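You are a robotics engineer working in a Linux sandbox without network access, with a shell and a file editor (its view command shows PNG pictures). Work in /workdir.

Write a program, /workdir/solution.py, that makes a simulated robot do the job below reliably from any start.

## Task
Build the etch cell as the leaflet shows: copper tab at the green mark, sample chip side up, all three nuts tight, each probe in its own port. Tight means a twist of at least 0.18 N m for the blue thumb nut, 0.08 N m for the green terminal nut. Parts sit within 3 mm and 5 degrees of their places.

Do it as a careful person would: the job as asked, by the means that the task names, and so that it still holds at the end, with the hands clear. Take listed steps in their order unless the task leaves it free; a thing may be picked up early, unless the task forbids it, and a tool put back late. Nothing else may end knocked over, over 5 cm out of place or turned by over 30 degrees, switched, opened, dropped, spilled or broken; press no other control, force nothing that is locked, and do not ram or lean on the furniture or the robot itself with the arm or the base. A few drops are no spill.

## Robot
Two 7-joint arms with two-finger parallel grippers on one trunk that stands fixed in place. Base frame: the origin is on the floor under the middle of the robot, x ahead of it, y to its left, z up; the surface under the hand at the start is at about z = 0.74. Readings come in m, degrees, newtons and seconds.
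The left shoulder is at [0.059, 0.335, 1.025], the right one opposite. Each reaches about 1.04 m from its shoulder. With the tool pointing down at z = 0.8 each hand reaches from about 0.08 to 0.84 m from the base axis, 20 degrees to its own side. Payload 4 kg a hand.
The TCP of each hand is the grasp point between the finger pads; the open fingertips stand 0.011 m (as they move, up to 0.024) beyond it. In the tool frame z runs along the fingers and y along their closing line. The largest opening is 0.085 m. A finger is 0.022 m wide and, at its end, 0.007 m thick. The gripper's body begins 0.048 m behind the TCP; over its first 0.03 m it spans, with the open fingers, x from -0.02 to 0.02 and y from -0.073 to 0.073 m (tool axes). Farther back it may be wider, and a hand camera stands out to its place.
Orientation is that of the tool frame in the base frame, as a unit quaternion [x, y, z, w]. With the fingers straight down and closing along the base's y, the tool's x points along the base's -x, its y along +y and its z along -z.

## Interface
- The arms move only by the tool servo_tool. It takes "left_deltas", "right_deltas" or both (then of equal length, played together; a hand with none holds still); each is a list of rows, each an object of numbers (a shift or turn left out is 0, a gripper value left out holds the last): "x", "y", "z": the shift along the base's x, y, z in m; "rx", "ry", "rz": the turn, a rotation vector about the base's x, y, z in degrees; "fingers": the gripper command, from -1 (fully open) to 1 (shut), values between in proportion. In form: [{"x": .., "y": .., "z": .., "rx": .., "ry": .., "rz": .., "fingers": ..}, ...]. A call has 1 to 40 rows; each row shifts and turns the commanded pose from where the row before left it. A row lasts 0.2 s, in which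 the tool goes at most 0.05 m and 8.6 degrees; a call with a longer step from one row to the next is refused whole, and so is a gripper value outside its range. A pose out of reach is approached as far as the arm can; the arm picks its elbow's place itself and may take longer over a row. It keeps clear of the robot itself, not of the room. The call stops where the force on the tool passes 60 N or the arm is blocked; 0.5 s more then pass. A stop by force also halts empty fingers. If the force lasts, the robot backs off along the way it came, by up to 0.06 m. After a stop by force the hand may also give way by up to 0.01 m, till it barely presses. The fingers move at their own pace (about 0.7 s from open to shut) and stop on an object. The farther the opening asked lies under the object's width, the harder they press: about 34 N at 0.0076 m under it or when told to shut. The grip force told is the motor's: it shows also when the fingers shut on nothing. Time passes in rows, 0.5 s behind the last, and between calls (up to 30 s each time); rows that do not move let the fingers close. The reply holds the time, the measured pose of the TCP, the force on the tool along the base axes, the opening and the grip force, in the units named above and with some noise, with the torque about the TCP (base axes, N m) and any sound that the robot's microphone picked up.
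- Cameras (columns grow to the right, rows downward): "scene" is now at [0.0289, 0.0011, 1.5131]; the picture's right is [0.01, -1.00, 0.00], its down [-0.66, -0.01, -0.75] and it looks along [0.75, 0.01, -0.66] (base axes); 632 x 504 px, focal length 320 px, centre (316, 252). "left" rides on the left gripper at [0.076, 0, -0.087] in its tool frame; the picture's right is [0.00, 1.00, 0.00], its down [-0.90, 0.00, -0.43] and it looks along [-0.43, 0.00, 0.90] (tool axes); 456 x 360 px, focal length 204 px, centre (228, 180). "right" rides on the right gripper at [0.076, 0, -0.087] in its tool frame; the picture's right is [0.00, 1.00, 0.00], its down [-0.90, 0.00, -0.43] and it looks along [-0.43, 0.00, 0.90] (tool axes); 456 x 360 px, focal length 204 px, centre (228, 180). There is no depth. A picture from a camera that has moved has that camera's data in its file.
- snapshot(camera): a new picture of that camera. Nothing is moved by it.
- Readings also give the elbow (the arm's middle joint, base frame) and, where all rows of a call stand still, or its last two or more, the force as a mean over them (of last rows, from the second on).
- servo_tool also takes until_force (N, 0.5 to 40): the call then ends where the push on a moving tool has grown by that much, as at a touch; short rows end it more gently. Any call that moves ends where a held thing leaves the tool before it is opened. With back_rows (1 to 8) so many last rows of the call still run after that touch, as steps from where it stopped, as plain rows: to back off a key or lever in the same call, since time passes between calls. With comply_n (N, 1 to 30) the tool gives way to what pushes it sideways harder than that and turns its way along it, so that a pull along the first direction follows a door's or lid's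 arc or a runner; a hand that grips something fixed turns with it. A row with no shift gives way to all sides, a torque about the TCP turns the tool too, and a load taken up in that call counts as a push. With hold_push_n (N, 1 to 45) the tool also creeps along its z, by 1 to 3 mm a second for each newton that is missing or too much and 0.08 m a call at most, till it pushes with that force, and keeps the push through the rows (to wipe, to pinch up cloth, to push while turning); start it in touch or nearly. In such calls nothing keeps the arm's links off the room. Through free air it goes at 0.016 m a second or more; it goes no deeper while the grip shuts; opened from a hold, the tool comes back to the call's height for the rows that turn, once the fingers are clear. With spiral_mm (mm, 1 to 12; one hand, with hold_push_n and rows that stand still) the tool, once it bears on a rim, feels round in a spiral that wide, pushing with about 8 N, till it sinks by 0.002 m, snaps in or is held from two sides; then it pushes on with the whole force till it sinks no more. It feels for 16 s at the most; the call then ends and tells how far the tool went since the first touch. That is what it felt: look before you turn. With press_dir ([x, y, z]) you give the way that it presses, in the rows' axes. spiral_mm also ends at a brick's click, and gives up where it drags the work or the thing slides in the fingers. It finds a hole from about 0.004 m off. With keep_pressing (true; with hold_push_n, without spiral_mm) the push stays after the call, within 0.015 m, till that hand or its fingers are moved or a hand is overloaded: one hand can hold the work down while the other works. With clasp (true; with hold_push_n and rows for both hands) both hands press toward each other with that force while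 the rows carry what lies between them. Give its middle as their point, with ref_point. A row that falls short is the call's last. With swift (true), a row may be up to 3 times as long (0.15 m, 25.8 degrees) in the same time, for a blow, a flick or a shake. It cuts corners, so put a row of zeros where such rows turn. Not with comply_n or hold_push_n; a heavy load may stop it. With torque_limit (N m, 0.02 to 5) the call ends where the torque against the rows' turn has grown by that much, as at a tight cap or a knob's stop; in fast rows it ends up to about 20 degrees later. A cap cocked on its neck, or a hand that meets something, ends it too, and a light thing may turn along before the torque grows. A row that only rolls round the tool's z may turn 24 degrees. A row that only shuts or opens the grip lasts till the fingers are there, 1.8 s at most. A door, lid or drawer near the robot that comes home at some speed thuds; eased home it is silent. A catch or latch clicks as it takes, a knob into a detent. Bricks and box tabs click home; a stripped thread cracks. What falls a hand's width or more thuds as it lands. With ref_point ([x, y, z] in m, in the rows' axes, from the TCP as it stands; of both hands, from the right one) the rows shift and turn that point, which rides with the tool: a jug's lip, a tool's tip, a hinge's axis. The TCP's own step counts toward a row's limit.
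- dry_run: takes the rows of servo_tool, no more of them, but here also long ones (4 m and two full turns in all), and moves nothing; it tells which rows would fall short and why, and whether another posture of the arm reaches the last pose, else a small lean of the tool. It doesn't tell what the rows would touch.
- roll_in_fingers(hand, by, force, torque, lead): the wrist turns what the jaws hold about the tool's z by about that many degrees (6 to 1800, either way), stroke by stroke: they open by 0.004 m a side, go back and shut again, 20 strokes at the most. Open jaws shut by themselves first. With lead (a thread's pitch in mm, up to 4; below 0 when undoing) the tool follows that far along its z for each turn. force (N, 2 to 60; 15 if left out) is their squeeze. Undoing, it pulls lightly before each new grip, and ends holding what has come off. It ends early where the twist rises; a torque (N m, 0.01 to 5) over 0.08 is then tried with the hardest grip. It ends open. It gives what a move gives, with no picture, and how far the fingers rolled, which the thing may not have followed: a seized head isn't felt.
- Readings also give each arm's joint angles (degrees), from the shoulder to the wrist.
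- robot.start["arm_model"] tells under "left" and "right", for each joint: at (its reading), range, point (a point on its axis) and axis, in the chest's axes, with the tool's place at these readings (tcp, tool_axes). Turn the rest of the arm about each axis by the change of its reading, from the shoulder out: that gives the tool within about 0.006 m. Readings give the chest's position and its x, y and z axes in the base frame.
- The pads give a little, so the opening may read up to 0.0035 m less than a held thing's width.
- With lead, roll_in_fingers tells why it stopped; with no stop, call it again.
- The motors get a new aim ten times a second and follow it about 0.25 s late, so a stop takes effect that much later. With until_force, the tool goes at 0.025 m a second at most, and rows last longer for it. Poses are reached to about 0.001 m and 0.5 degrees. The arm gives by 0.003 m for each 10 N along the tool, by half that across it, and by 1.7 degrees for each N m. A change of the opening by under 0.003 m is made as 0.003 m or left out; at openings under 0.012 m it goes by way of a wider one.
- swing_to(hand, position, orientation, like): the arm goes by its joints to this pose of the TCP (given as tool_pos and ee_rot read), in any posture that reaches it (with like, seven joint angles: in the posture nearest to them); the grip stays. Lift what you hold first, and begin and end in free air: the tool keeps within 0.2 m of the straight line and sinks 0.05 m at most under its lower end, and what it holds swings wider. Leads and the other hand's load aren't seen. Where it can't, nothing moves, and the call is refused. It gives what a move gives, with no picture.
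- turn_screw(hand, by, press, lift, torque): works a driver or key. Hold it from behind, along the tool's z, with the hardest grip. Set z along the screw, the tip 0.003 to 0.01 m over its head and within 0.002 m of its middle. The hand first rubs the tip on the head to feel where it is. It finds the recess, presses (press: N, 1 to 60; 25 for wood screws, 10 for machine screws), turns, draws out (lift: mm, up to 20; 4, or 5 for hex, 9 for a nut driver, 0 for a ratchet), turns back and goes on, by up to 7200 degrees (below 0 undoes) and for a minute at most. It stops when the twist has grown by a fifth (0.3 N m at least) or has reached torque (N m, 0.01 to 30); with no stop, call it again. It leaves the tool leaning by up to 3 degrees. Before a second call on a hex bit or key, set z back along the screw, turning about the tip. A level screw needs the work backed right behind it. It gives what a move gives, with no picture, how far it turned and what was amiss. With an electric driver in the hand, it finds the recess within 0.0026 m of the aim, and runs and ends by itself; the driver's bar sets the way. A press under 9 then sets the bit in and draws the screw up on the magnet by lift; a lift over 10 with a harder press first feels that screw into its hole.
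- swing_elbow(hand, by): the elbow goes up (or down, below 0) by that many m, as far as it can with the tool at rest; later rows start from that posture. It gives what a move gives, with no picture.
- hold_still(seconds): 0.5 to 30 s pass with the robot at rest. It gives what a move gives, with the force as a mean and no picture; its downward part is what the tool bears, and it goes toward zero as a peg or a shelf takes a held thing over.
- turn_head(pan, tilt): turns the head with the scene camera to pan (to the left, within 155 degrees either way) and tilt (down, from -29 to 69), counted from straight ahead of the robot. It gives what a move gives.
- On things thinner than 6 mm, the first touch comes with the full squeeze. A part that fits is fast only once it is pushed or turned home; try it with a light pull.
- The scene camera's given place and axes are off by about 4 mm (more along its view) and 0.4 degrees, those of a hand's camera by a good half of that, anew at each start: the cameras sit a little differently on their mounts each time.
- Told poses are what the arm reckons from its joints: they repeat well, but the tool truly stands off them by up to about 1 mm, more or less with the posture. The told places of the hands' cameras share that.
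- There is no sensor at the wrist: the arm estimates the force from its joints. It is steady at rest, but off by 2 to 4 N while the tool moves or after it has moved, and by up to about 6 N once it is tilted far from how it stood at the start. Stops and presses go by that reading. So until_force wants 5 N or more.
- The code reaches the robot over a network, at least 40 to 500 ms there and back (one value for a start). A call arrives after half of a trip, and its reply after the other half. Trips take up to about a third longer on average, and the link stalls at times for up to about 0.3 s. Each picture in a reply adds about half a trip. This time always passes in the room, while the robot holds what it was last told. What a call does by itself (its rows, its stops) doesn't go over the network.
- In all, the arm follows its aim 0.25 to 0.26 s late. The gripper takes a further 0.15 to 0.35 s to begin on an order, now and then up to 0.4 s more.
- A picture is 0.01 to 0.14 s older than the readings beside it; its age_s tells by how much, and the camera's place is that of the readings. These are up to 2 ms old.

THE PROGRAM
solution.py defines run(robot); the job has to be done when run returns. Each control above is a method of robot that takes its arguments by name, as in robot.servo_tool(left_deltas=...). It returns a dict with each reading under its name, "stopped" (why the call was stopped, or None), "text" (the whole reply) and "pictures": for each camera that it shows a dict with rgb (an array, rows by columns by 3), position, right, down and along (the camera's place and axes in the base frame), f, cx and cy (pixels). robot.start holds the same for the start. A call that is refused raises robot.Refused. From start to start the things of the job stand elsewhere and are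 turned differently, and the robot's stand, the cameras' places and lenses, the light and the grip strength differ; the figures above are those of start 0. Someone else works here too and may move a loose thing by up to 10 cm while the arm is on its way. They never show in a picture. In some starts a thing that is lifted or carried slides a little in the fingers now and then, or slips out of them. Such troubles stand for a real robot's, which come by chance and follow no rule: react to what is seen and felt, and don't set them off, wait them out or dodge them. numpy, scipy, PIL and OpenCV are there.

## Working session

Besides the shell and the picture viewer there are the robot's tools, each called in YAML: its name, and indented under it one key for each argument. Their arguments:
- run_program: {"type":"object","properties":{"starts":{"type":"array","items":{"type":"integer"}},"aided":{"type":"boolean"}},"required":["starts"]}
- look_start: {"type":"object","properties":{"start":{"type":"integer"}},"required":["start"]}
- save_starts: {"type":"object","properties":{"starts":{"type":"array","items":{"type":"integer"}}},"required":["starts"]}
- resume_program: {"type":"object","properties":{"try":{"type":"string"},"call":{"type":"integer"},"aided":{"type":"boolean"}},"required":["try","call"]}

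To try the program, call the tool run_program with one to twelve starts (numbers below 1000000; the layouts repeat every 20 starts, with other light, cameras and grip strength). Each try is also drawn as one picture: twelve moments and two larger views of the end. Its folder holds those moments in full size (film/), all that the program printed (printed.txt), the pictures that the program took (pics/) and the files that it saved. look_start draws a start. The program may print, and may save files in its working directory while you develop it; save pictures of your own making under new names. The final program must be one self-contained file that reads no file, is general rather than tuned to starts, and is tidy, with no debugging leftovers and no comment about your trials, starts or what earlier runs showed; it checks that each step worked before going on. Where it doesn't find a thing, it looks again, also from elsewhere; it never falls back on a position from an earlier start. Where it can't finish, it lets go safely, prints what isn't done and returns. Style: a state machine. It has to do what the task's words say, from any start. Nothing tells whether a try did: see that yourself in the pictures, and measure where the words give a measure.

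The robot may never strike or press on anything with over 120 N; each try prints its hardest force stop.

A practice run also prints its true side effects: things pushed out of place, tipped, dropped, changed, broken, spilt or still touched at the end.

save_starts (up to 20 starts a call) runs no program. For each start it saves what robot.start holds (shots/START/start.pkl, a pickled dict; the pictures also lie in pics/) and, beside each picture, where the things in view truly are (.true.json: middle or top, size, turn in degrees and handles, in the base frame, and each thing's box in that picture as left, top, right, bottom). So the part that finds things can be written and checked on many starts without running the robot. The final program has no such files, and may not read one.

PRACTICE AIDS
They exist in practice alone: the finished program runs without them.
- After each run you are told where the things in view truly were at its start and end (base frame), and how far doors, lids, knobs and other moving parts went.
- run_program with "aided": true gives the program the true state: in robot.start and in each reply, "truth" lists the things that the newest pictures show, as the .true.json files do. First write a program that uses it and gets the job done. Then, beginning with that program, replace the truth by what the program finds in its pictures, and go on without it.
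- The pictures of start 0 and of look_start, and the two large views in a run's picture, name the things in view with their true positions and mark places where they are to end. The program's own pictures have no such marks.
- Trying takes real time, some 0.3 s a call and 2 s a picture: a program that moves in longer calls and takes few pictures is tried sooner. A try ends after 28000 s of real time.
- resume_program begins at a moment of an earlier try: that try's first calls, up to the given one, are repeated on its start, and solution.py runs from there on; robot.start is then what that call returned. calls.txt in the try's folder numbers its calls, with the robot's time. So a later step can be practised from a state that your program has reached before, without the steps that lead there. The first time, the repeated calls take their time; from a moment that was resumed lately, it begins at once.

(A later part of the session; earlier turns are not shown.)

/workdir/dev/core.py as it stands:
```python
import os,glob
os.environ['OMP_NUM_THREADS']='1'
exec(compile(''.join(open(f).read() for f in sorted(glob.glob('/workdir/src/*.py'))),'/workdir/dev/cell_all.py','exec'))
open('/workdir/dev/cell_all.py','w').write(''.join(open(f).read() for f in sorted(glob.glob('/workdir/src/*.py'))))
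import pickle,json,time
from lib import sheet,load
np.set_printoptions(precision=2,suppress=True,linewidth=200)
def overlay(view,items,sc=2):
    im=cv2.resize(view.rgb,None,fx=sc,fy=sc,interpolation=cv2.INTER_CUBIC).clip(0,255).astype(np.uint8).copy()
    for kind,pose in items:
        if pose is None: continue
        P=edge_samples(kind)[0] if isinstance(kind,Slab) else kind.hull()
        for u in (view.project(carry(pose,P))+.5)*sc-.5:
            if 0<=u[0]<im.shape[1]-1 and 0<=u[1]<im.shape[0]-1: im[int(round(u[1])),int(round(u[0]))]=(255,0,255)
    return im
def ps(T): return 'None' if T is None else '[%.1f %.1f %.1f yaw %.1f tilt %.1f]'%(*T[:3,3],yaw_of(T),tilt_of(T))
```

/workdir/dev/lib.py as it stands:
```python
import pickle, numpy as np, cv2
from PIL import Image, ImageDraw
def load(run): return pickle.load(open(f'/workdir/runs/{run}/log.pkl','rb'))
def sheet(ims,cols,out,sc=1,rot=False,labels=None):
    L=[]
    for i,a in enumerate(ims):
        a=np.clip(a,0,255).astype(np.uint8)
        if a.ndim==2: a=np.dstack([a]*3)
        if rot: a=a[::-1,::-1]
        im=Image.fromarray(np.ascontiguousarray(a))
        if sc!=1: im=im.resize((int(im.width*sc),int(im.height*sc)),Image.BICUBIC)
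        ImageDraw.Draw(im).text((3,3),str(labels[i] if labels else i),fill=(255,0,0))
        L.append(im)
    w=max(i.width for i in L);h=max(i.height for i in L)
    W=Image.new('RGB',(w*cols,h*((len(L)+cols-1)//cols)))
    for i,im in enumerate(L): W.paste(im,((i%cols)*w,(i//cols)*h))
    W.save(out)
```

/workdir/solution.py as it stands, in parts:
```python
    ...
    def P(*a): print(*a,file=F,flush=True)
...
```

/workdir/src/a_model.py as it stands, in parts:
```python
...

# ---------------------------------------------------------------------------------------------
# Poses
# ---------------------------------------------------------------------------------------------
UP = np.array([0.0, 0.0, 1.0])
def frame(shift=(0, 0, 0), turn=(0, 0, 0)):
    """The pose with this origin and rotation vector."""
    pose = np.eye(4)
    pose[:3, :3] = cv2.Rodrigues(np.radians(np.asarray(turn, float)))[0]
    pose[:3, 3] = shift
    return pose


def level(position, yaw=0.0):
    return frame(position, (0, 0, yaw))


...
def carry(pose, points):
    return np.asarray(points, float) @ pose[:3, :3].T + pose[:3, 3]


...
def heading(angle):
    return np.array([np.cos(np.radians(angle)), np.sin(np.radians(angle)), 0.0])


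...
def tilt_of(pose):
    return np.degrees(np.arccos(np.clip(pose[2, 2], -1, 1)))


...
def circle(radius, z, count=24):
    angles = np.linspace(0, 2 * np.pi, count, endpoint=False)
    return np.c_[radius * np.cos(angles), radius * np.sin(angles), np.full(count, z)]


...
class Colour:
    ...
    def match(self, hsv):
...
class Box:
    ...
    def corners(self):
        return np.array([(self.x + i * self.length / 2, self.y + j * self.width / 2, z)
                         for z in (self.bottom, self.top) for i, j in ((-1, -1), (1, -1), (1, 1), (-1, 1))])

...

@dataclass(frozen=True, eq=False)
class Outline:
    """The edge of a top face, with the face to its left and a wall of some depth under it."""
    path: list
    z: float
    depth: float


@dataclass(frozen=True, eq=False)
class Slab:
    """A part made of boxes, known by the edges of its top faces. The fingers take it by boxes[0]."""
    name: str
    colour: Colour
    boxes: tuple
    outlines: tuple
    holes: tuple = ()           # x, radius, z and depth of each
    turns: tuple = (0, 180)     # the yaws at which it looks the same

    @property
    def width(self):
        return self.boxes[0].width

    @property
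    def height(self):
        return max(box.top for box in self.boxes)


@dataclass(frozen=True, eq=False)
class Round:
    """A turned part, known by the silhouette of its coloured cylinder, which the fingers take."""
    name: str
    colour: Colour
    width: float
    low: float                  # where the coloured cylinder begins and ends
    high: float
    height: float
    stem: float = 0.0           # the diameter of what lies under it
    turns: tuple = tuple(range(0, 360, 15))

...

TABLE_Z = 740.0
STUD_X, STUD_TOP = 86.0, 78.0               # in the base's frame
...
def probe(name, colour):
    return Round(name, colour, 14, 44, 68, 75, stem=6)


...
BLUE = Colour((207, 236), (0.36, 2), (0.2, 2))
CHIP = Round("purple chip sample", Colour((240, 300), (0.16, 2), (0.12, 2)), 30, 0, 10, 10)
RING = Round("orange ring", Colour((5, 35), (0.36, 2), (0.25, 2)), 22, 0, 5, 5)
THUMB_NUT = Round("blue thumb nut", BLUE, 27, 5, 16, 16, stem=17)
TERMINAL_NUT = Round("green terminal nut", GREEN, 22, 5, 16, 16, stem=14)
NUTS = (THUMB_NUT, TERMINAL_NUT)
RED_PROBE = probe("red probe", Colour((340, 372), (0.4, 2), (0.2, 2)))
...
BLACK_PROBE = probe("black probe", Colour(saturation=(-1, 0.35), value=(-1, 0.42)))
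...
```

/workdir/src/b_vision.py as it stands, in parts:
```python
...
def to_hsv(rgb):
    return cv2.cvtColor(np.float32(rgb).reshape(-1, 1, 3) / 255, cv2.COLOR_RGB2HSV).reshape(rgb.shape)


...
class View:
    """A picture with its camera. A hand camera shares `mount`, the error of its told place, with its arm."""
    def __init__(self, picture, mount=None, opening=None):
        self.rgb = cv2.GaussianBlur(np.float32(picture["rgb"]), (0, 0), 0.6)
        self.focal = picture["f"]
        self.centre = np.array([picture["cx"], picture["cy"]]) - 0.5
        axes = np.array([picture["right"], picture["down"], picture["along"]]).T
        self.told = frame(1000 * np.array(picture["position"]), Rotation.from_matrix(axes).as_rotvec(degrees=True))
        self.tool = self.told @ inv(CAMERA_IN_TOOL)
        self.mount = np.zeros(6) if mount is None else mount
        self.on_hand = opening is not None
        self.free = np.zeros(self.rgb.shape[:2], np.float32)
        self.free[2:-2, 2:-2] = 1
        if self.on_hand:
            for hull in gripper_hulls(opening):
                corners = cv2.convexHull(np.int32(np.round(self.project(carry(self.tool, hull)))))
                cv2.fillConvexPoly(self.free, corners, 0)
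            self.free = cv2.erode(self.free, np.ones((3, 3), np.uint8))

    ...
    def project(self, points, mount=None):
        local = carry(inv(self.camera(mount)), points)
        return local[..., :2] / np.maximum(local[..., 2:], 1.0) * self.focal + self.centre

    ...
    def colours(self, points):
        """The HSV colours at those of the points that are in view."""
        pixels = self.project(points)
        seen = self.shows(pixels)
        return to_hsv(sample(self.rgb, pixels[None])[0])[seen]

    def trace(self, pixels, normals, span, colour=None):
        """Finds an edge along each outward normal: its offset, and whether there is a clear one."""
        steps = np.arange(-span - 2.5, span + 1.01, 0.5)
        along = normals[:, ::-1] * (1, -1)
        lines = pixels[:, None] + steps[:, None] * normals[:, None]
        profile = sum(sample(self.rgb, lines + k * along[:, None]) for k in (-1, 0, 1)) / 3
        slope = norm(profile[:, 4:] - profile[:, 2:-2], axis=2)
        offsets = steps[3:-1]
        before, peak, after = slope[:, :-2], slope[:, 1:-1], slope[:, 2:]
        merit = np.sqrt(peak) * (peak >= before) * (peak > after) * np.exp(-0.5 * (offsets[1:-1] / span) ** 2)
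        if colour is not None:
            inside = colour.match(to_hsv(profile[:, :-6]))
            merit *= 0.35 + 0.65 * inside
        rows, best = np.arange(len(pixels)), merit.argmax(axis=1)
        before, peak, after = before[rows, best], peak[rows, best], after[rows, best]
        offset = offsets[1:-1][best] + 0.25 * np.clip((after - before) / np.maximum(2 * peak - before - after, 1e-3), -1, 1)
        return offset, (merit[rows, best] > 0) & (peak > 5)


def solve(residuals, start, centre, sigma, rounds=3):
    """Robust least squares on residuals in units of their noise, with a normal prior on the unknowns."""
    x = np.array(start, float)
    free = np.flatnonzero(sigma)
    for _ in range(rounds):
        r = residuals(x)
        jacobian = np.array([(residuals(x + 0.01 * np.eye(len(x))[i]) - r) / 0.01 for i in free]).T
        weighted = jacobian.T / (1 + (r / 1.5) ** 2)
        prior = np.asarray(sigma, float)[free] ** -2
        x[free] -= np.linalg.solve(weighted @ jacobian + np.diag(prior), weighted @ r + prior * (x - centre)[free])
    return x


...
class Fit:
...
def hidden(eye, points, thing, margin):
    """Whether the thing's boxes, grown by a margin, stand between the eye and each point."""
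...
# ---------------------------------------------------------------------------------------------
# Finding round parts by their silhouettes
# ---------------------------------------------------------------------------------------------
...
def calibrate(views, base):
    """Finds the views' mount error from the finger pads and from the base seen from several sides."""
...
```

View /workdir/pics/a.png

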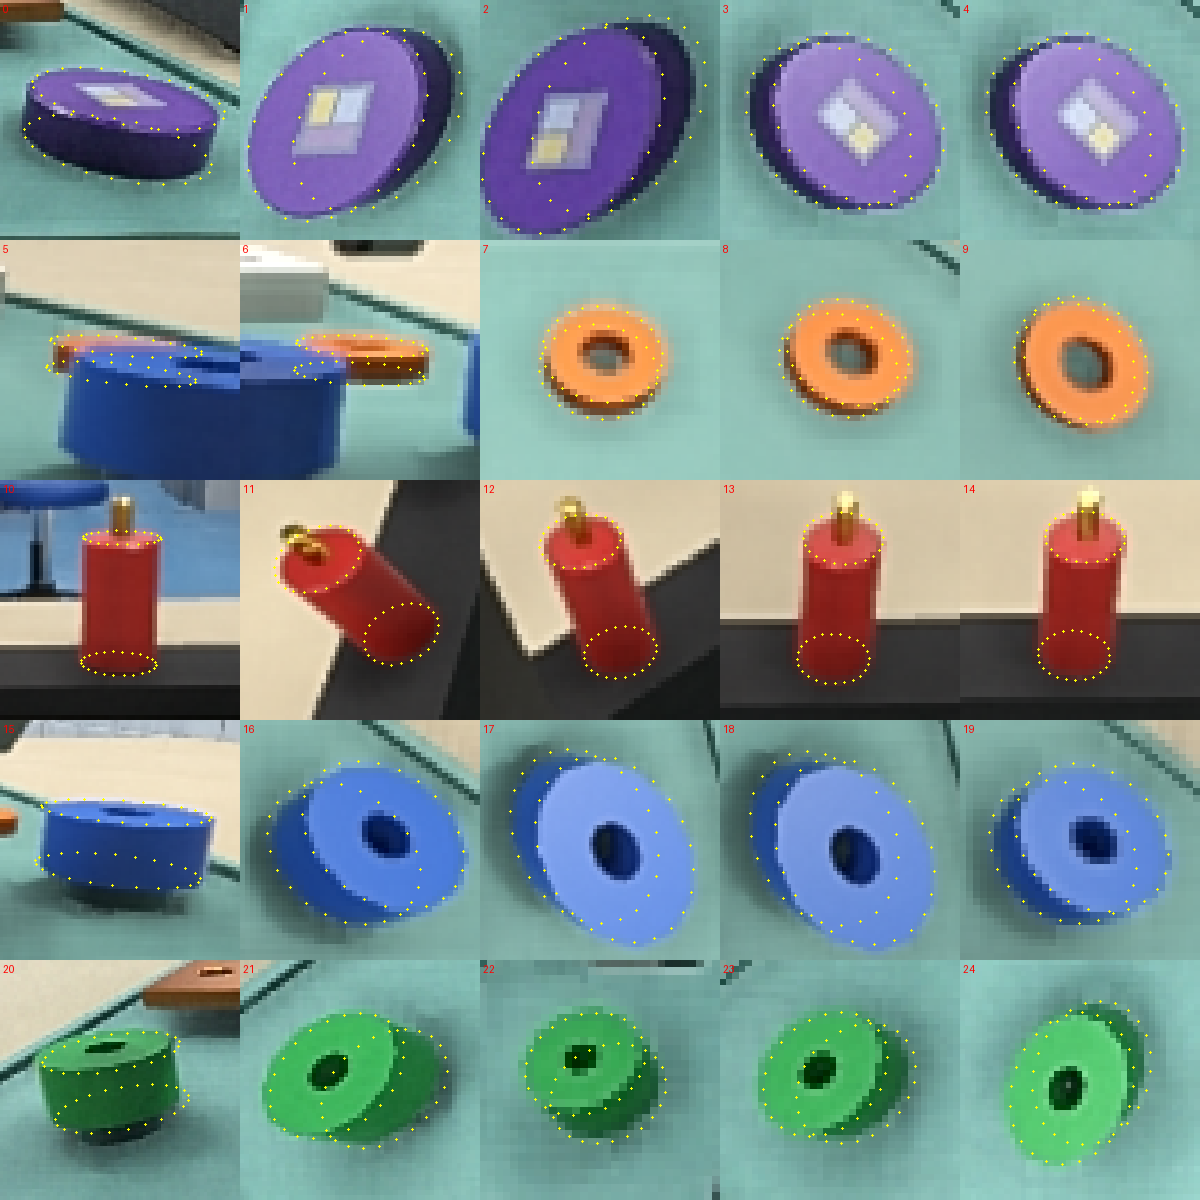

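```bash
cd /workdir; python3 - <<'E'
import re
p='src/a_model.py'; s=open(p).read()
a=s.index('@dataclass(frozen=True, eq=False)\nclass Round:'); b=s.index('TABLE_Z = 740.0')
s=s[:a]+'''@dataclass(frozen=True, eq=False)
class Round:
    """A turned part: a stack of drums. The fingers take it where it is widest."""
    name: str
    colour: Colour
    drums: tuple                # the diameter, bottom and top of each, from below
    bore: float = 0.0           # the diameter of what shows in the middle of its faces
    turns: tuple = tuple(range(0, 360, 15))

    @property
    def width(self):
        return max(drum[0] for drum in self.drums)

    @property
    def height(self):
        return self.drums[-1][2]

    @property
    def low(self):
        return min(bottom for diameter, bottom, _ in self.drums if diameter == self.width)

    @property
    def high(self):
        return max(top for diameter, _, top in self.drums if diameter == self.width)

    @property
    def middle(self):
        return (self.low + self.high) / 2

    @property
    def boxes(self):
        return tuple(Box(diameter, diameter, bottom, top) for diameter, bottom, top in self.drums)

    def hull(self):
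        return np.vstack([circle(diameter / 2, z) for diameter, *ends in self.drums for z in ends])


'''+s[b:]
s=s.replace('''    return Round(name, colour, 14, 44, 68, 75, stem=6)''','''    return Round(name, colour, ((5, 0, 44), (14, 44, 68), (3.5, 68, 75)))''')
s=s.replace('(0.12, 2)), 30, 0, 10, 10)','(0.12, 2)), ((30, 0, 8), (30, 8, 10)), 12)')
s=s.replace('(0.25, 2)), 22, 0, 5, 5)','(0.25, 2)), ((22, 0, 5),), 9.5)')
s=s.replace('BLUE, 27, 5, 16, 16, stem=17)','BLUE, ((17, 0, 5), (26.5, 5, 16)), 8)')
s=s.replace('GREEN, 22, 5, 16, 16, stem=14)','GREEN, ((14, 0, 5), (21.5, 5, 16)), 6)')
s=s.replace('''        return max(box.top for box in self.boxes)
''','''        return max(box.top for box in self.boxes)

    def hull(self):
        return np.vstack([box.corners() for box in self.boxes])
''')
open(p,'w').write(s)

p='src/b_vision.py'; s=open(p).read()
a=s.index('# Finding round parts by their silhouettes'); b=s.index('# ---------------------------------------------------------------------------------------------\n# Calibrating')
s=s[:a]+'''# Finding round parts by drawing them into the picture
# ---------------------------------------------------------------------------------------------

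def patches(view, colour):
    """The middle and the area of each patch of a colour."""
    _, _, stats, middles = cv2.connectedComponentsWithStats(view.mask(colour))
    return [(middle, area) for middle, area in zip(middles[1:], stats[1:, cv2.CC_STAT_AREA]) if area >= 8]


def cover(pixels, corners, swell):
    """How much of each pixel the convex hull of the corners covers, in a slightly blurred picture."""
    hull = cv2.convexHull(np.float32(corners))[:, 0]
    outward = (np.roll(hull, -1, axis=0) - hull)[:, ::-1] * np.float32((1, -1))
    outward /= np.maximum(norm(outward, axis=1, keepdims=True), 1e-6)
    distance = (outward @ pixels.T - np.sum(outward * hull, axis=1, keepdims=True)).max(axis=0)
    return 0.5 - 0.5 * np.tanh(distance - np.float32(swell))


def round_shapes(kind, pose, view):
    """The walls and faces of the part as convex shapes in the picture, the farthest first."""
    eye = carry(inv(pose), view.eye)[2]
    shapes = []
    for diameter, bottom, top in sorted(kind.drums, key=lambda drum: -max(drum[1] - eye, eye - drum[2])):
        face = top if 2 * eye > bottom + top else bottom
        shapes += [np.vstack([circle(diameter / 2, bottom), circle(diameter / 2, top)]), circle(diameter / 2, face)]
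    if kind.bore:
        shapes.append(circle(kind.bore / 2, face))
    return [view.project(carry(pose, shape)) for shape in shapes]


class Window:
    """The pixels on and round a part, and the background that they would show without it."""

    def __init__(self, kind, pose, view):
        self.kind, self.view = kind, view
        outlines = [cv2.convexHull(np.int32(np.round(shape))) for shape in round_shapes(kind, pose, view)]
        left, top, width, height = cv2.boundingRect(np.vstack(outlines))
        left, top = max(left - 14, 0), max(top - 14, 0)
        area = np.s_[top:top + height + 28, left:left + width + 28]
        rgb, free = view.rgb[area], view.free[area]
        self.pixels = np.zeros((0, 2), np.float32)
        if min(free.shape) < 5:
            return
        part = np.zeros(free.shape, np.uint8)
        for outline in outlines:
            cv2.fillConvexPoly(part, outline - (left, top), 1)
        near = cv2.dilate(part, np.ones((13, 13), np.uint8)) & view.mask(kind.colour)[area]
        inside = cv2.dilate(part | near, cv2.getStructuringElement(cv2.MORPH_ELLIPSE, (5, 5)))
        outside = np.float32(free * (1 - inside))
        total, weight = (sum(share * cv2.GaussianBlur(image, (0, 0), blur) for share, blur in ((1, 1), (1e-3, 6)))
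                         for image in (rgb * outside[..., None], outside))
        rows, columns = np.nonzero(inside * free)
        self.pixels = np.float32(np.c_[columns + left, rows + top])
        self.colours = rgb[rows, columns]
        self.background = total[rows, columns] / np.maximum(weight[rows, columns, None], 1e-12)

    def misses(self, pose, swell=0.0):
        """The picture less the drawn part, whose shapes get the colours and shading that suit best."""
        slope = (self.pixels - self.pixels.mean(axis=0)).T / 20
        open_share, layers = 1.0, []
        for index, shape in reversed(list(enumerate(round_shapes(self.kind, pose, self.view)))):
            covered = cover(self.pixels, shape, swell)
            share = open_share * covered
            layers += [share] if index % 2 else [share, *(share * slope)]
            open_share = open_share - share
        layers = np.array(layers)
        own = self.colours - open_share[:, None] * self.background
        return own - layers.T @ np.linalg.solve(layers @ layers.T + 0.01 * np.eye(len(layers)), layers @ own)


def round_match(kind, pose, views):
    """The share of the part's coloured drum that has its colour."""
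    points = carry(pose, np.vstack([circle(0.36 * kind.width, z) for z in (kind.high - 1, kind.high)]))
    matches = np.concatenate([kind.colour.match(view.colours(points)) for view in views])
    return float(matches.mean()) if len(matches) >= 10 else 0.0


def fit_round(kind, guess, views, sigma, noises=(60, 40, 25, 15)):
    """Fits the pose to the pictures. sigma tells how well the guess is known, in the part's own axes."""
    centred = guess @ frame(kind.middle * UP)

    def pose_at(v):
        return centred @ frame(v[:3], v[3:6]) @ frame(-kind.middle * UP)

    x = np.zeros(7)     # the last unknown is how much blur widens or narrows the shapes
    for noise in noises:
        windows = [window for window in (Window(kind, pose_at(x), view) for view in views) if len(window.pixels) > 40]
        if not windows:
            return Fit(guess, 0.0)
        x = solve(lambda v: np.concatenate([w.misses(pose_at(v), v[6]).ravel() for w in windows]) / noise,
                  x, np.zeros(7), (*sigma, 0.2), rounds=2, trust=0.03 * (noise / 15) ** 2)
    pose = pose_at(x)
    explained = [1 - np.sum(np.minimum(norm(w.misses(pose, x[6]), axis=1), 60) ** 2)
                 / np.sum(np.minimum(norm(w.colours - w.background, axis=1), 60) ** 2 + 1) for w in windows]
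    return Fit(pose, float(np.mean(explained)) * min(1.0, round_match(kind, pose, views) / 0.4))


def centred_at(kind, point, turn=(0, 0, 0)):
    return frame(point, turn) @ frame(-kind.middle * UP)


def fit_any_way_up(kind, point, views):
    """Fits a round part that may stand, lean, lie on its side or stand on its head."""
    upright = fit_round(kind, centred_at(kind, point), views, (8, 8, 8, 0, 0, 0))
    turns = [(0, 0, 0), (180, 0, 0)] + [lean * heading(way) for lean in (30, 90) for way in range(0, 360, 45)]
    loose = (8, 8, 8, 25, 25, 0)
    rough = [fit_round(kind, centred_at(kind, point, turn), views, loose, (60, 40)) for turn in turns]
    fits = [fit_round(kind, fit.pose, views, loose) for fit in sorted(rough, key=lambda f: -f.quality)[:3]]
    best = max(fits, key=lambda f: f.quality)
    return upright if tilt_of(best.pose) < 8 or upright.quality > best.quality - 0.01 else best


'''+s[b:]
s=s.replace('''def solve(residuals, start, centre, sigma, rounds=3):
    """Robust least squares on residuals in units of their noise, with a normal prior on the unknowns."""''','''def solve(residuals, start, centre, sigma, rounds=3, trust=1.0):
    """Robust least squares on residuals in units of their noise, with a normal prior on the unknowns.

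    trust, under 1, allows for residuals that are not independent of each other.
    """''')
s=s.replace("weighted = jacobian.T / (1 + (r / 1.5) ** 2)","weighted = trust * jacobian.T / (1 + (r / 1.5) ** 2)")
s=s.replace('''    def trace(self''','''    def mask(self, colour):
        if colour not in self.masks:
            self.masks[colour] = np.uint8((colour.match(to_hsv(self.rgb)) > 0.5) & (self.free > 0))
        return self.masks[colour]

    def trace(self''')
s=s.replace('''        self.on_hand = opening is not None
''','''        self.on_hand = opening is not None
        self.masks = {}
''')
open(p,'w').write(s)
E
cd dev; cat > t3.py <<'E'
from core import *
KN={'purple chip sample':CHIP,'orange spacer ring':RING,'blue thumb nut':THUMB_NUT,'green terminal nut':TERMINAL_NUT,'red counter electrode':RED_PROBE,'black heat probe':BLACK_PROBE}
for run in('004_start2','004_start7'):
    L=load(run); m=np.zeros(6); m2=np.zeros(6)
    vs=[View(l['pic'],m if i<28 else m2,85) for i,l in enumerate(L[:43])]
    T={}
    for l in L:
        for t in l['truth']: T[t['name']]=t
    t=[t for t in T.values() if t['name']=='etch cell base'][0]
    B=level((t['centre'][0]*1e3,t['centre'][1]*1e3,740),t['yaw'])
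    f=calibrate([vs[i] for i in (14,15,16,17)],B); f2=calibrate([vs[i] for i in (28,33,38,29,30,31,32)],B); print(m,m2,ps(f.pose),ps(f2.pose))
    for t in T.values():
        if t['name'] not in KN: continue
        k=KN[t['name']]; c=np.array(t['centre'])*1e3; p=c+(k.middle-k.height/2)*UP
        for idx in (((0,4),(1,6),(2,9,8)) if c[1]>0 else ((28,33),(28,38),(30,35,37))):
            t0=time.time(); V=[vs[i] for i in idx]
            U=fit_round(k,centred_at(k,p+(2,-2,1)),V,(8,8,8,0,0,0)); t1=time.time()
            F=fit_round(k,centred_at(k,p+(2,-2,1),(15,0,0)),V,(8,8,8,25,25,0))
            O=[fit_round(k,centred_at(k,p,r),V,(8,8,8,0,0,0)).quality for r in((180,0,0),(90,0,0),(0,90,0),(20,0,0))]
            print(k.name[:12],idx,'err',carry(U.pose,(0,0,k.height/2))-c,'q %.3f %.2fs'%(U.quality,t1-t0),'free tilt %.1f q %.3f'%(tilt_of(F.pose),F.quality),np.array(O))
E
python3 t3.py
```

```text
[ 0.74  0.58 -1.01 -0.02  0.26  0.04] [-3.11  1.12 -1.26  0.1   0.02 -0.14] [675.9 -35.5 739.7 yaw -85.0 tilt 0.0] [678.6 -32.8 738.8 yaw -84.7 tilt 0.0]
purple chip  (0, 4) err [-0.76  0.23 -1.42] q 0.927 0.09s free tilt 4.6 q 0.930 [0.93 0.34 0.47 0.84]
purple chip  (1, 6) err [0.71 2.   5.24] q 0.899 0.08s free tilt 5.5 q 0.900 [0.94 0.54 0.4  0.85]
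purple chip  (2, 9, 8) err [-0.98  0.23 -0.98] q 0.914 0.11s free tilt 4.9 q 0.914 [0.91 0.5  0.4  0.81]
orange ring (28, 33) err [1.62 0.65 0.79] q 0.868 0.05s free tilt 2.9 q 0.858 [0.87 0.26 0.31 0.82]
orange ring (28, 38) err [1.33 0.8  0.11] q 0.829 0.05s free tilt 2.5 q 0.831 [0.83 0.18 0.38 0.8 ]
orange ring (30, 35, 37) err [1.74 0.78 1.64] q 0.873 0.08s free tilt 0.7 q 0.837 [0.91 0.26 0.25 0.84]
red probe (28, 33) err [ 4.79  0.23 -4.04] q 0.720 0.07s free tilt 16.7 q 0.757 [0.61 0.   0.2  0.49]
red probe (28, 38) err [ 1.77  0.5  -1.04] q 0.874 0.07s free tilt 16.7 q 0.715 [0.69 0.12 0.33 0.65]
red probe (30, 35, 37) err [ 1.69  1.07 -0.07] q 0.760 0.12s free tilt 10.8 q 0.669 [0.76 0.   0.27 0.6 ]
black probe (28, 33) err [-3.08  0.2   2.49] q 0.315 0.08s free tilt 19.0 q 0.257 [0.35 0.32 0.36 0.31]
black probe (28, 38) err [ 0.72 -1.23 -1.24] q 0.305 0.08s free tilt 20.8 q 0.170 [0.35 0.37 0.37 0.35]
black probe (30, 35, 37) err [ 1.86 -0.58 -0.64] q 0.330 0.13s free tilt 14.2 q 0.132 [0.5  0.09 0.33 0.29]
blue thumb n (28, 33) err [1.49 0.8  0.2 ] q 0.939 0.07s free tilt 11.3 q 0.841 [0.91 0.54 0.4  0.78]
blue thumb n (28, 38) err [ 1.43  0.42 -0.88] q 0.902 0.06s free tilt 11.7 q 0.783 [0.87 0.51 0.42 0.72]
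blue thumb n (30, 35, 37) err [ 1.43  0.82 -0.46] q 0.936 0.11s free tilt 9.8 q 0.732 [0.88 0.5  0.41 0.71]
green termin (0, 4) err [-0.88  0.8  -1.21] q 0.948 0.07s free tilt 6.5 q 0.932 [0.91 0.66 0.65 0.84]
green termin (1, 6) err [-1.6   2.05 -5.91] q 0.871 0.07s free tilt 15.9 q 0.859 [0.93 0.73 0.61 0.77]
green termin (2, 9, 8) err [-0.12 -0.37  1.42] q 0.858 0.10s free tilt 11.2 q 0.832 [0.93 0.63 0.61 0.81]
[ 0.02  0.3  -0.71 -0.14 -0.21  0.04] [-0.23  0.03  0.06  0.02 -0.2   0.44] [657.7 25.4 740.8 yaw -96.0 tilt 0.0] [657.2 26.2 739.7 yaw -96.1 tilt 0.0]
purple chip  (0, 4) err [-0.27  0.47 -0.35] q 0.918 0.08s free tilt 4.8 q 0.920 [0.92 0.37 0.47 0.85]
purple chip  (1, 6) err [0.27 1.67 3.98] q 0.925 0.09s free tilt 4.1 q 0.928 [0.94 0.57 0.42 0.83]
purple chip  (2, 9, 8) err [-0.48  0.05 -1.29] q 0.912 0.11s free tilt 6.1 q 0.912 [0.9  0.5  0.39 0.82]
orange ring (28, 33) err [-0.47 -0.78 -1.72] q 0.936 0.05s free tilt 6.5 q 0.937 [0.95 0.28 0.18 0.89]
orange ring (28, 38) err [-0.81 -0.16  0.22] q 0.950 0.04s free tilt 1.5 q 0.950 [0.95 0.5  0.19 0.84]
orange ring (30, 35, 37) err [-1.01 -0.12  0.17] q 0.947 0.07s free tilt 5.3 q 0.915 [0.95 0.4  0.15 0.78]
red probe (28, 33) err [ 3.54 -0.52 -5.24] q 0.868 0.04s free tilt 22.3 q 0.439 [0.72 0.   0.59 0.64]
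red probe (28, 38) err [-0.88 -0.07 -1.31] q 0.868 0.07s free tilt 27.1 q 0.131 [0.72 0.06 0.37 0.67]
red probe (30, 35, 37) err [-0.09 -0.25 -0.65] q 0.834 0.12s free tilt 12.2 q 0.550 [0.85 0.02 0.35 0.56]
black probe (28, 33) err [-2.1  -0.14  0.55] q 0.414 0.09s free tilt 19.6 q 0.188 [0.39 0.19 0.39 0.33]
black probe (28, 38) err [-1.36 -1.31 -1.19] q 0.325 0.08s free tilt 24.8 q 0.103 [0.36 0.29 0.16 0.35]
black probe (30, 35, 37) err [-0.38 -0.58 -1.1 ] q 0.401 0.13s free tilt 16.1 q 0.162 [0.49 0.04 0.3  0.34]
blue thumb n (28, 33) err [-0.69  0.12  0.57] q 0.962 0.07s free tilt 4.1 q 0.923 [0.92 0.61 0.39 0.79]
blue thumb n (28, 38) err [-0.85 -0.21 -0.81] q 0.955 0.07s free tilt 0.7 q 0.952 [0.91 0.55 0.45 0.83]
blue thumb n (30, 35, 37) err [-1.04 -0.04 -0.07] q 0.951 0.12s free tilt 1.4 q 0.939 [0.89 0.51 0.48 0.8 ]
green termin (0, 4) err [-0.12  0.51  1.04] q 0.952 0.07s free tilt 2.8 q 0.940 [0.91 0.63 0.63 0.83]
green termin (1, 6) err [ -2.84   4.07 -12.42] q 0.862 0.07s free tilt 15.3 q 0.836 [0.93 0.72 0.56 0.84]
green termin (2, 9, 8) err [0.21 0.15 1.93] q 0.946 0.10s free tilt 15.6 q 0.706 [0.94 0.59 0.46 0.79]
```

```bash
cd /workdir/dev; cat > t6.py <<'E'
from core import *
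KN={'purple chip sample':CHIP,'orange spacer ring':RING,'blue thumb nut':THUMB_NUT,'green terminal nut':TERMINAL_NUT,'red counter electrode':RED_PROBE}
ims=[]
for run in('004_start2',):
    L=load(run); m=np.zeros(6); m2=np.zeros(6)
    vs=[View(l['pic'],m if i<28 else m2,85) for i,l in enumerate(L[:43])]
    T={}
    for l in L:
        for t in l['truth']: T[t['name']]=t
    t=[t for t in T.values() if t['name']=='etch cell base'][0]
    B=level((t['centre'][0]*1e3,t['centre'][1]*1e3,740),t['yaw'])
    f=calibrate([vs[i] for i in (14,15,16,17)],B); f2=calibrate([vs[i] for i in (28,33,38,29,30,31,32)],B)
    for t in T.values():
        if t['name'] not in KN: continue
        k=KN[t['name']]; c=np.array(t['centre'])*1e3; p=c+(k.middle-k.height/2)*UP
        idx=((0,4) if c[1]>0 else (28,38)); V=[vs[i] for i in idx]
        for n in (1,2,4,8):
            F=fit_round(k,centred_at(k,p+(2,-2,1),(15,0,0)),V,(8,8,8,25,25,0),np.repeat((60,40,25,15),n))
            print(k.name[:8],n,carry(F.pose,(0,0,k.height/2))-c,'tilt %.1f q %.3f'%(tilt_of(F.pose),F.quality))
        for v in V:
            w=Window(k,F.pose,v); r=w.misses(F.pose); o=np.int32(w.pixels.min(0)); P=np.int32(w.pixels)-o
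            for val in (w.colours,w.colours-r,128+2*r):
                a=np.zeros((P.max()+1,P.max()+1,3),np.float32); a[P[:,1],P[:,0]]=val
                ims.append(cv2.resize(a,(180,180),interpolation=cv2.INTER_NEAREST))
sheet(ims,6,'/workdir/pics/a.png',1,True)
E
python3 t6.py
```

```text
purple c 1 [-0.68  0.31 -1.33] tilt 4.6 q 0.930
purple c 2 [-0.7   0.37 -1.37] tilt 4.1 q 0.929
purple c 4 [-0.7   0.36 -1.38] tilt 4.1 q 0.929
purple c 8 [-0.71  0.37 -1.37] tilt 4.1 q 0.929
orange r 1 [1.26 0.73 0.16] tilt 2.5 q 0.831
orange r 2 [1.34 0.77 0.25] tilt 1.9 q 0.835
orange r 4 [1.35 0.76 0.24] tilt 1.9 q 0.835
orange r 8 [1.35 0.77 0.24] tilt 1.9 q 0.835
red prob 1 [ 0.21  7.29 -0.14] tilt 16.7 q 0.715
red prob 2 [-2.73  7.35  0.15] tilt 17.8 q 0.757
red prob 4 [-3.57  5.13 -0.41] tilt 15.4 q 0.761
red prob 8 [-3.19  2.9  -0.97] tilt 11.9 q 0.787
blue thu 1 [ 1.08  0.29 -1.19] tilt 11.7 q 0.783
blue thu 2 [ 1.42  0.39 -0.71] tilt 1.0 q 0.903
blue thu 4 [ 1.43  0.35 -0.86] tilt 1.0 q 0.908
blue thu 8 [ 1.46  0.34 -0.92] tilt 0.9 q 0.900
green te 1 [ 0.31  0.09 -0.32] tilt 6.5 q 0.932
green te 2 [-0.95  0.74 -1.24] tilt 1.0 q 0.949
green te 4 [-0.96  0.74 -1.25] tilt 1.0 q 0.949
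green te 8 [-0.96  0.74 -1.24] tilt 1.0 q 0.949
```

View /workdir/pics/a.png

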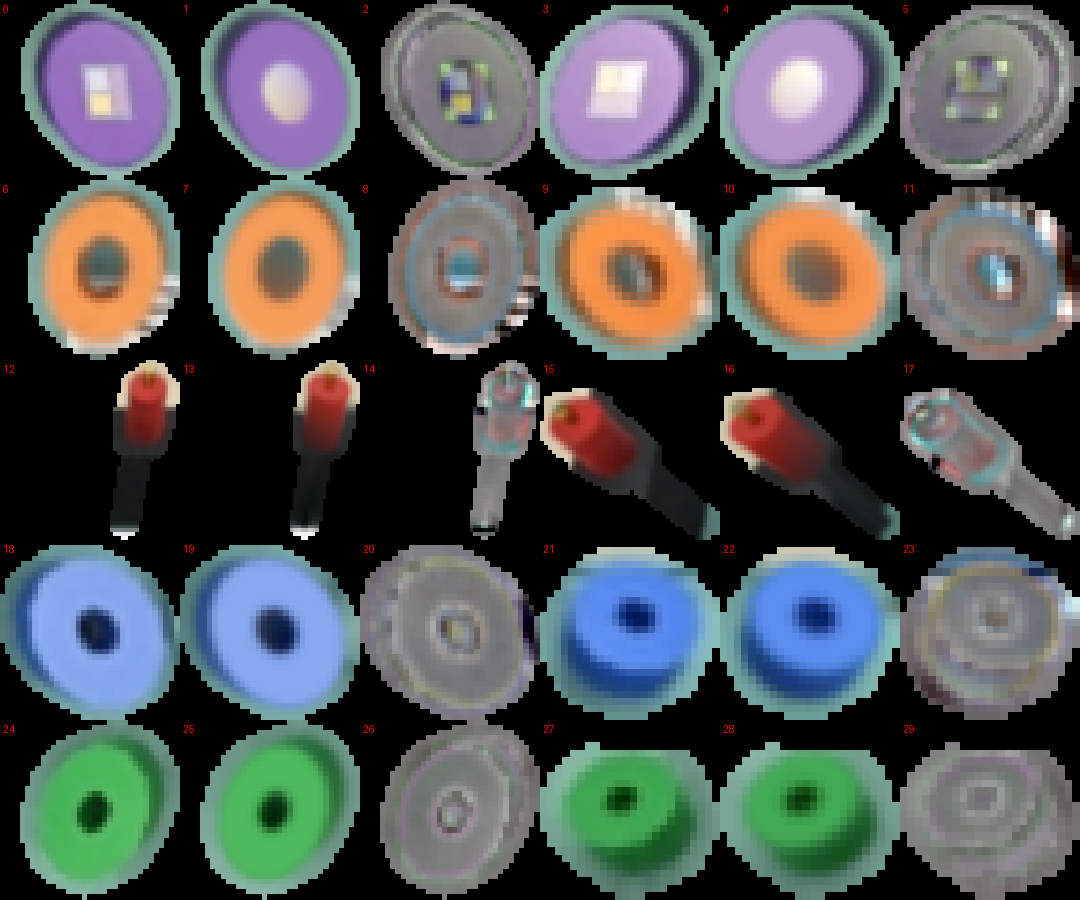

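```bash
cd /workdir; python3 - <<'E'
p='src/b_vision.py'; s=open(p).read()
a=s.index('def cover('); b=s.index('def centred_at')
s=s[:a]+'''def cover(pixels, corners, swell, blur):
    """How much of each pixel the convex hull of the corners covers, in a blurred picture."""
    hull = cv2.convexHull(np.float32(corners))[:, 0]
    outward = (np.roll(hull, -1, axis=0) - hull)[:, ::-1] * np.float32((1, -1))
    outward /= np.maximum(norm(outward, axis=1, keepdims=True), 1e-6)
    distance = (outward @ pixels.T - np.sum(outward * hull, axis=1, keepdims=True)).max(axis=0)
    return 0.5 - 0.5 * np.tanh((distance - np.float32(swell)) / np.float32(blur))


class Window:
    """The pixels on and round a part, and the background that they would show without it."""

    def __init__(self, kind, pose, view, blur, others):
        self.view, self.blur = view, np.hypot(1.2 * blur, 1.1)
        eye = carry(inv(pose), view.eye)[2]
        self.shapes = []        # the walls and faces as convex shapes, the farthest first
        for diameter, bottom, top in sorted(kind.drums, key=lambda drum: -max(drum[1] - eye, eye - drum[2])):
            middle = carry(pose, [(0, 0, (bottom + top) / 2)])
            if top < kind.high and any(hidden(view.eye, middle, other, 0)[0] for other in others):
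                continue
            face = top if 2 * eye > bottom + top else bottom
            self.shapes += [np.vstack([circle(diameter / 2, z) for z in (bottom, top)]), circle(diameter / 2, face)]
            bore = circle(kind.bore / 2, face)
        if kind.bore:
            self.shapes.append(bore)

        part = np.zeros(view.free.shape, np.uint8)
        for shape in self.shapes:
            cv2.fillConvexPoly(part, cv2.convexHull(np.int32(np.round(view.project(carry(pose, shape))))), 1)
        left, top, width, height = cv2.boundingRect(part)
        left, top = max(left - 16, 0), max(top - 16, 0)
        area = np.s_[top:top + height + 32, left:left + width + 32]
        rgb, free, part = view.rgb[area], view.free[area], part[area]
        part = part | (grown(part, 6) & view.mask(kind.colour)[area])
        outside = free * (1 - grown(part, 2))
        background = sum(share * cv2.GaussianBlur(np.dstack([rgb * outside[..., None], outside]), (0, 0), reach)
                         for share, reach in ((1, 1), (1e-3, 6)))
        background = background[..., :3] / np.maximum(background[..., 3:], 1e-12)
        change = cv2.GaussianBlur((rgb - background) * (free * grown(part, 2))[..., None], (0, 0), blur)
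        use = grown(part, int(1.5 + blur)) * free > 0
        if blur > 1.5:
            use[::2] = use[:, ::2] = False
        self.pixels = np.float32(np.argwhere(use)[:, ::-1] + (left, top))
        self.background = cv2.GaussianBlur(background, (0, 0), blur)[use]
        self.colours = self.background + change[use]

    def misses(self, pose, swell):
        """The picture less the drawn part, whose shapes get the colours and shading that suit best."""
        slope = (self.pixels - self.pixels.mean(axis=0)).T / 20
        open_share, layers = 1.0, []
        for index, shape in reversed(list(enumerate(self.shapes))):
            share = open_share * cover(self.pixels, self.view.project(carry(pose, shape)), swell, self.blur)
            layers += [share] if index % 2 else [share, *(share * slope)]
            open_share = open_share - share
        layers = np.array(layers)
        own = self.colours - open_share[:, None] * self.background
        return own - layers.T @ np.linalg.solve(layers @ layers.T + 0.01 * np.eye(len(layers)), layers @ own)

    def explained(self, pose, swell):
        left, whole = (np.minimum(norm(change, axis=1), 60) ** 2
                       for change in (self.misses(pose, swell), self.colours - self.background))
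        return 1 - left.sum() / (whole + 1).sum()


def grown(mask, by):
    return cv2.dilate(mask, cv2.getStructuringElement(cv2.MORPH_ELLIPSE, (2 * by + 1,) * 2))


def round_match(kind, pose, views):
    """The share of the part's coloured drum that has its colour."""
    points = carry(pose, np.vstack([circle(0.36 * kind.width, z) for z in (kind.high - 1, kind.high)]))
    matches = np.concatenate([kind.colour.match(view.colours(points)) for view in views])
    return float(matches.mean()) if len(matches) >= 10 else 0.0


def fit_round(kind, guess, views, sigma, blurs=(2.5, 1.6, 0.7, 0.7), others=()):
    """Fits the pose to the pictures. sigma tells how well the guess is known, in the part's own axes."""
    centred = guess @ frame(kind.middle * UP)

    def pose_at(v):
        return centred @ frame(v[:3], v[3:6]) @ frame(-kind.middle * UP)

    x = np.zeros(7)     # the last unknown is how much the lens widens or narrows the shapes
    for blur in blurs:
        windows = [Window(kind, pose_at(x), view, blur, others) for view in views]
        windows = [window for window in windows if len(window.pixels) > 25]
        if not windows:
            return Fit(guess, 0.0)
        x = solve(lambda v: np.concatenate([w.misses(pose_at(v), v[6]).ravel() for w in windows]) / (20 * blur),
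                  x, np.zeros(7), (*sigma, 0.2), trust=0.06 * blur ** 3)
    pose = pose_at(x)
    explained = np.mean([window.explained(pose, x[6]) for window in windows])
    return Fit(pose, float(explained) * min(1.0, round_match(kind, pose, views) / 0.4))


'''+s[b:]
s=s.replace("views, loose, (60, 40))","views, loose, (2.5, 1.6))")
open(p,'w').write(s)
E
cd dev; sed -i 's/V,(8,8,8,0,0,0))/V,(8,8,8,0,0,0),others=R)/; s/V,(8,8,8,25,25,0))/V,(8,8,8,25,25,0),others=R)/; s/^    for t in T.values():$/    R=[Thing(CELL_TRAY,level((640,T["white cell body"]["centre"][1]*1e3,740),-90))]\n    for t in T.values():/' t3.py; python3 t3.py
```

```text
[ 0.74  0.58 -1.01 -0.02  0.26  0.04] [-3.11  1.12 -1.26  0.1   0.02 -0.14] [675.9 -35.5 739.7 yaw -85.0 tilt 0.0] [678.6 -32.8 738.8 yaw -84.7 tilt 0.0]
purple chip  (0, 4) err [-0.83  0.16 -0.92] q 0.952 0.08s free tilt 3.5 q 0.952 [0.96 0.38 0.52 0.9 ]
purple chip  (1, 6) err [-1.3  -0.06 -1.85] q 0.966 0.08s free tilt 2.2 q 0.966 [0.97 0.54 0.43 0.91]
purple chip  (2, 9, 8) err [-1.15 -0.08 -1.07] q 0.944 0.11s free tilt 3.1 q 0.945 [0.94 0.56 0.44 0.87]
orange ring (28, 33) err [1.58 0.56 0.98] q 0.931 0.05s free tilt 3.5 q 0.932 [0.93 0.3  0.35 0.89]
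orange ring (28, 38) err [ 1.19  0.76 -0.13] q 0.901 0.04s free tilt 2.4 q 0.901 [0.9  0.22 0.42 0.87]
orange ring (30, 35, 37) err [ 1.25  1.2  -0.03] q 0.942 0.08s free tilt 2.1 q 0.942 [0.94 0.32 0.29 0.9 ]
red probe (28, 33) err [ 4.55  0.23 -4.11] q 0.802 0.05s free tilt 15.3 q 0.802 [0.7  0.   0.54 0.71]
red probe (28, 38) err [ 1.8   0.4  -1.85] q 0.888 0.05s free tilt 19.7 q 0.807 [0.71 0.13 0.4  0.73]
red probe (30, 35, 37) err [ 1.64  1.04 -0.4 ] q 0.839 0.09s free tilt 8.6 q 0.813 [0.79 0.   0.35 0.6 ]
black probe (28, 33) err [ 1.06  0.4  -1.28] q 0.511 0.06s free tilt 33.8 q 0.425 [0.3  0.32 0.4  0.48]
black probe (28, 38) err [ 2.22 -0.07 -1.87] q 0.486 0.05s free tilt 46.1 q 0.372 [0.41 0.31 0.43 0.48]
black probe (30, 35, 37) err [ 1.3   0.93 -0.47] q 0.596 0.09s free tilt 30.4 q 0.355 [0.54 0.06 0.37 0.49]
blue thumb n (28, 33) err [ 1.49  0.84 -0.  ] q 0.954 0.08s free tilt 2.4 q 0.952 [0.95 0.6  0.44 0.87]
blue thumb n (28, 38) err [ 1.53  0.65 -0.59] q 0.940 0.07s free tilt 0.3 q 0.937 [0.92 0.63 0.48 0.82]
blue thumb n (30, 35, 37) err [ 1.48  1.06 -0.22] q 0.952 0.11s free tilt 0.8 q 0.952 [0.92 0.56 0.44 0.78]
green termin (0, 4) err [-0.75  0.7  -0.75] q 0.973 0.07s free tilt 3.0 q 0.974 [0.95 0.72 0.72 0.9 ]
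green termin (1, 6) err [-0.57  0.31  0.45] q 0.963 0.07s free tilt 4.1 q 0.962 [0.95 0.79 0.69 0.83]
green termin (2, 9, 8) err [-0.47  0.32 -0.03] q 0.951 0.10s free tilt 1.0 q 0.946 [0.95 0.75 0.74 0.84]
[ 0.02  0.3  -0.71 -0.14 -0.21  0.04] [-0.23  0.03  0.06  0.02 -0.2   0.44] [657.7 25.4 740.8 yaw -96.0 tilt 0.0] [657.2 26.2 739.7 yaw -96.1 tilt 0.0]
purple chip  (0, 4) err [-0.29  0.42  0.18] q 0.950 0.08s free tilt 3.4 q 0.950 [0.95 0.42 0.53 0.9 ]
purple chip  (1, 6) err [-0.75  0.18 -0.31] q 0.962 0.07s free tilt 2.4 q 0.962 [0.96 0.59 0.45 0.89]
purple chip  (2, 9, 8) err [-0.59 -0.31 -1.12] q 0.940 0.11s free tilt 7.1 q 0.944 [0.94 0.58 0.44 0.89]
orange ring (28, 33) err [-1.    0.15  1.73] q 0.976 0.05s free tilt 2.7 q 0.977 [0.98 0.33 0.25 0.93]
orange ring (28, 38) err [-0.82 -0.14  0.36] q 0.980 0.04s free tilt 2.2 q 0.980 [0.98 0.56 0.25 0.91]
orange ring (30, 35, 37) err [-1.05 -0.1   0.2 ] q 0.974 0.07s free tilt 0.9 q 0.974 [0.97 0.46 0.19 0.84]
red probe (28, 33) err [ 3.3  -0.54 -4.6 ] q 0.860 0.04s free tilt 17.4 q 0.824 [0.74 0.   0.76 0.67]
red probe (28, 38) err [-0.77 -0.23 -2.17] q 0.888 0.06s free tilt 33.2 q 0.411 [0.73 0.04 0.43 0.73]
red probe (30, 35, 37) err [-0.19 -0.25 -1.23] q 0.922 0.09s free tilt 2.7 q 0.906 [0.88 0.02 0.39 0.62]
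black probe (28, 33) err [-0.09 -0.3  -1.13] q 0.590 0.06s free tilt 20.2 q 0.448 [0.44 0.28 0.49 0.49]
black probe (28, 38) err [-0.24 -0.75 -2.83] q 0.542 0.05s free tilt 53.9 q 0.532 [0.39 0.35 0.44 0.53]
black probe (30, 35, 37) err [-0.77 -0.29 -1.09] q 0.598 0.09s free tilt 33.0 q 0.352 [0.54 0.04 0.34 0.5 ]
blue thumb n (28, 33) err [-0.6   0.12  0.38] q 0.970 0.06s free tilt 2.0 q 0.967 [0.96 0.65 0.5  0.89]
blue thumb n (28, 38) err [-0.74 -0.11 -0.73] q 0.972 0.07s free tilt 1.3 q 0.972 [0.95 0.64 0.52 0.89]
blue thumb n (30, 35, 37) err [-1.04  0.02 -0.06] q 0.966 0.11s free tilt 1.8 q 0.967 [0.92 0.56 0.51 0.83]
green termin (0, 4) err [-0.05  0.46  1.37] q 0.979 0.07s free tilt 2.6 q 0.979 [0.95 0.69 0.7  0.9 ]
green termin (1, 6) err [-0.57  0.97  0.06] q 0.972 0.07s free tilt 2.6 q 0.966 [0.96 0.78 0.73 0.89]
green termin (2, 9, 8) err [0.09 0.41 1.37] q 0.979 0.10s free tilt 1.0 q 0.979 [0.97 0.7  0.6  0.88]
```

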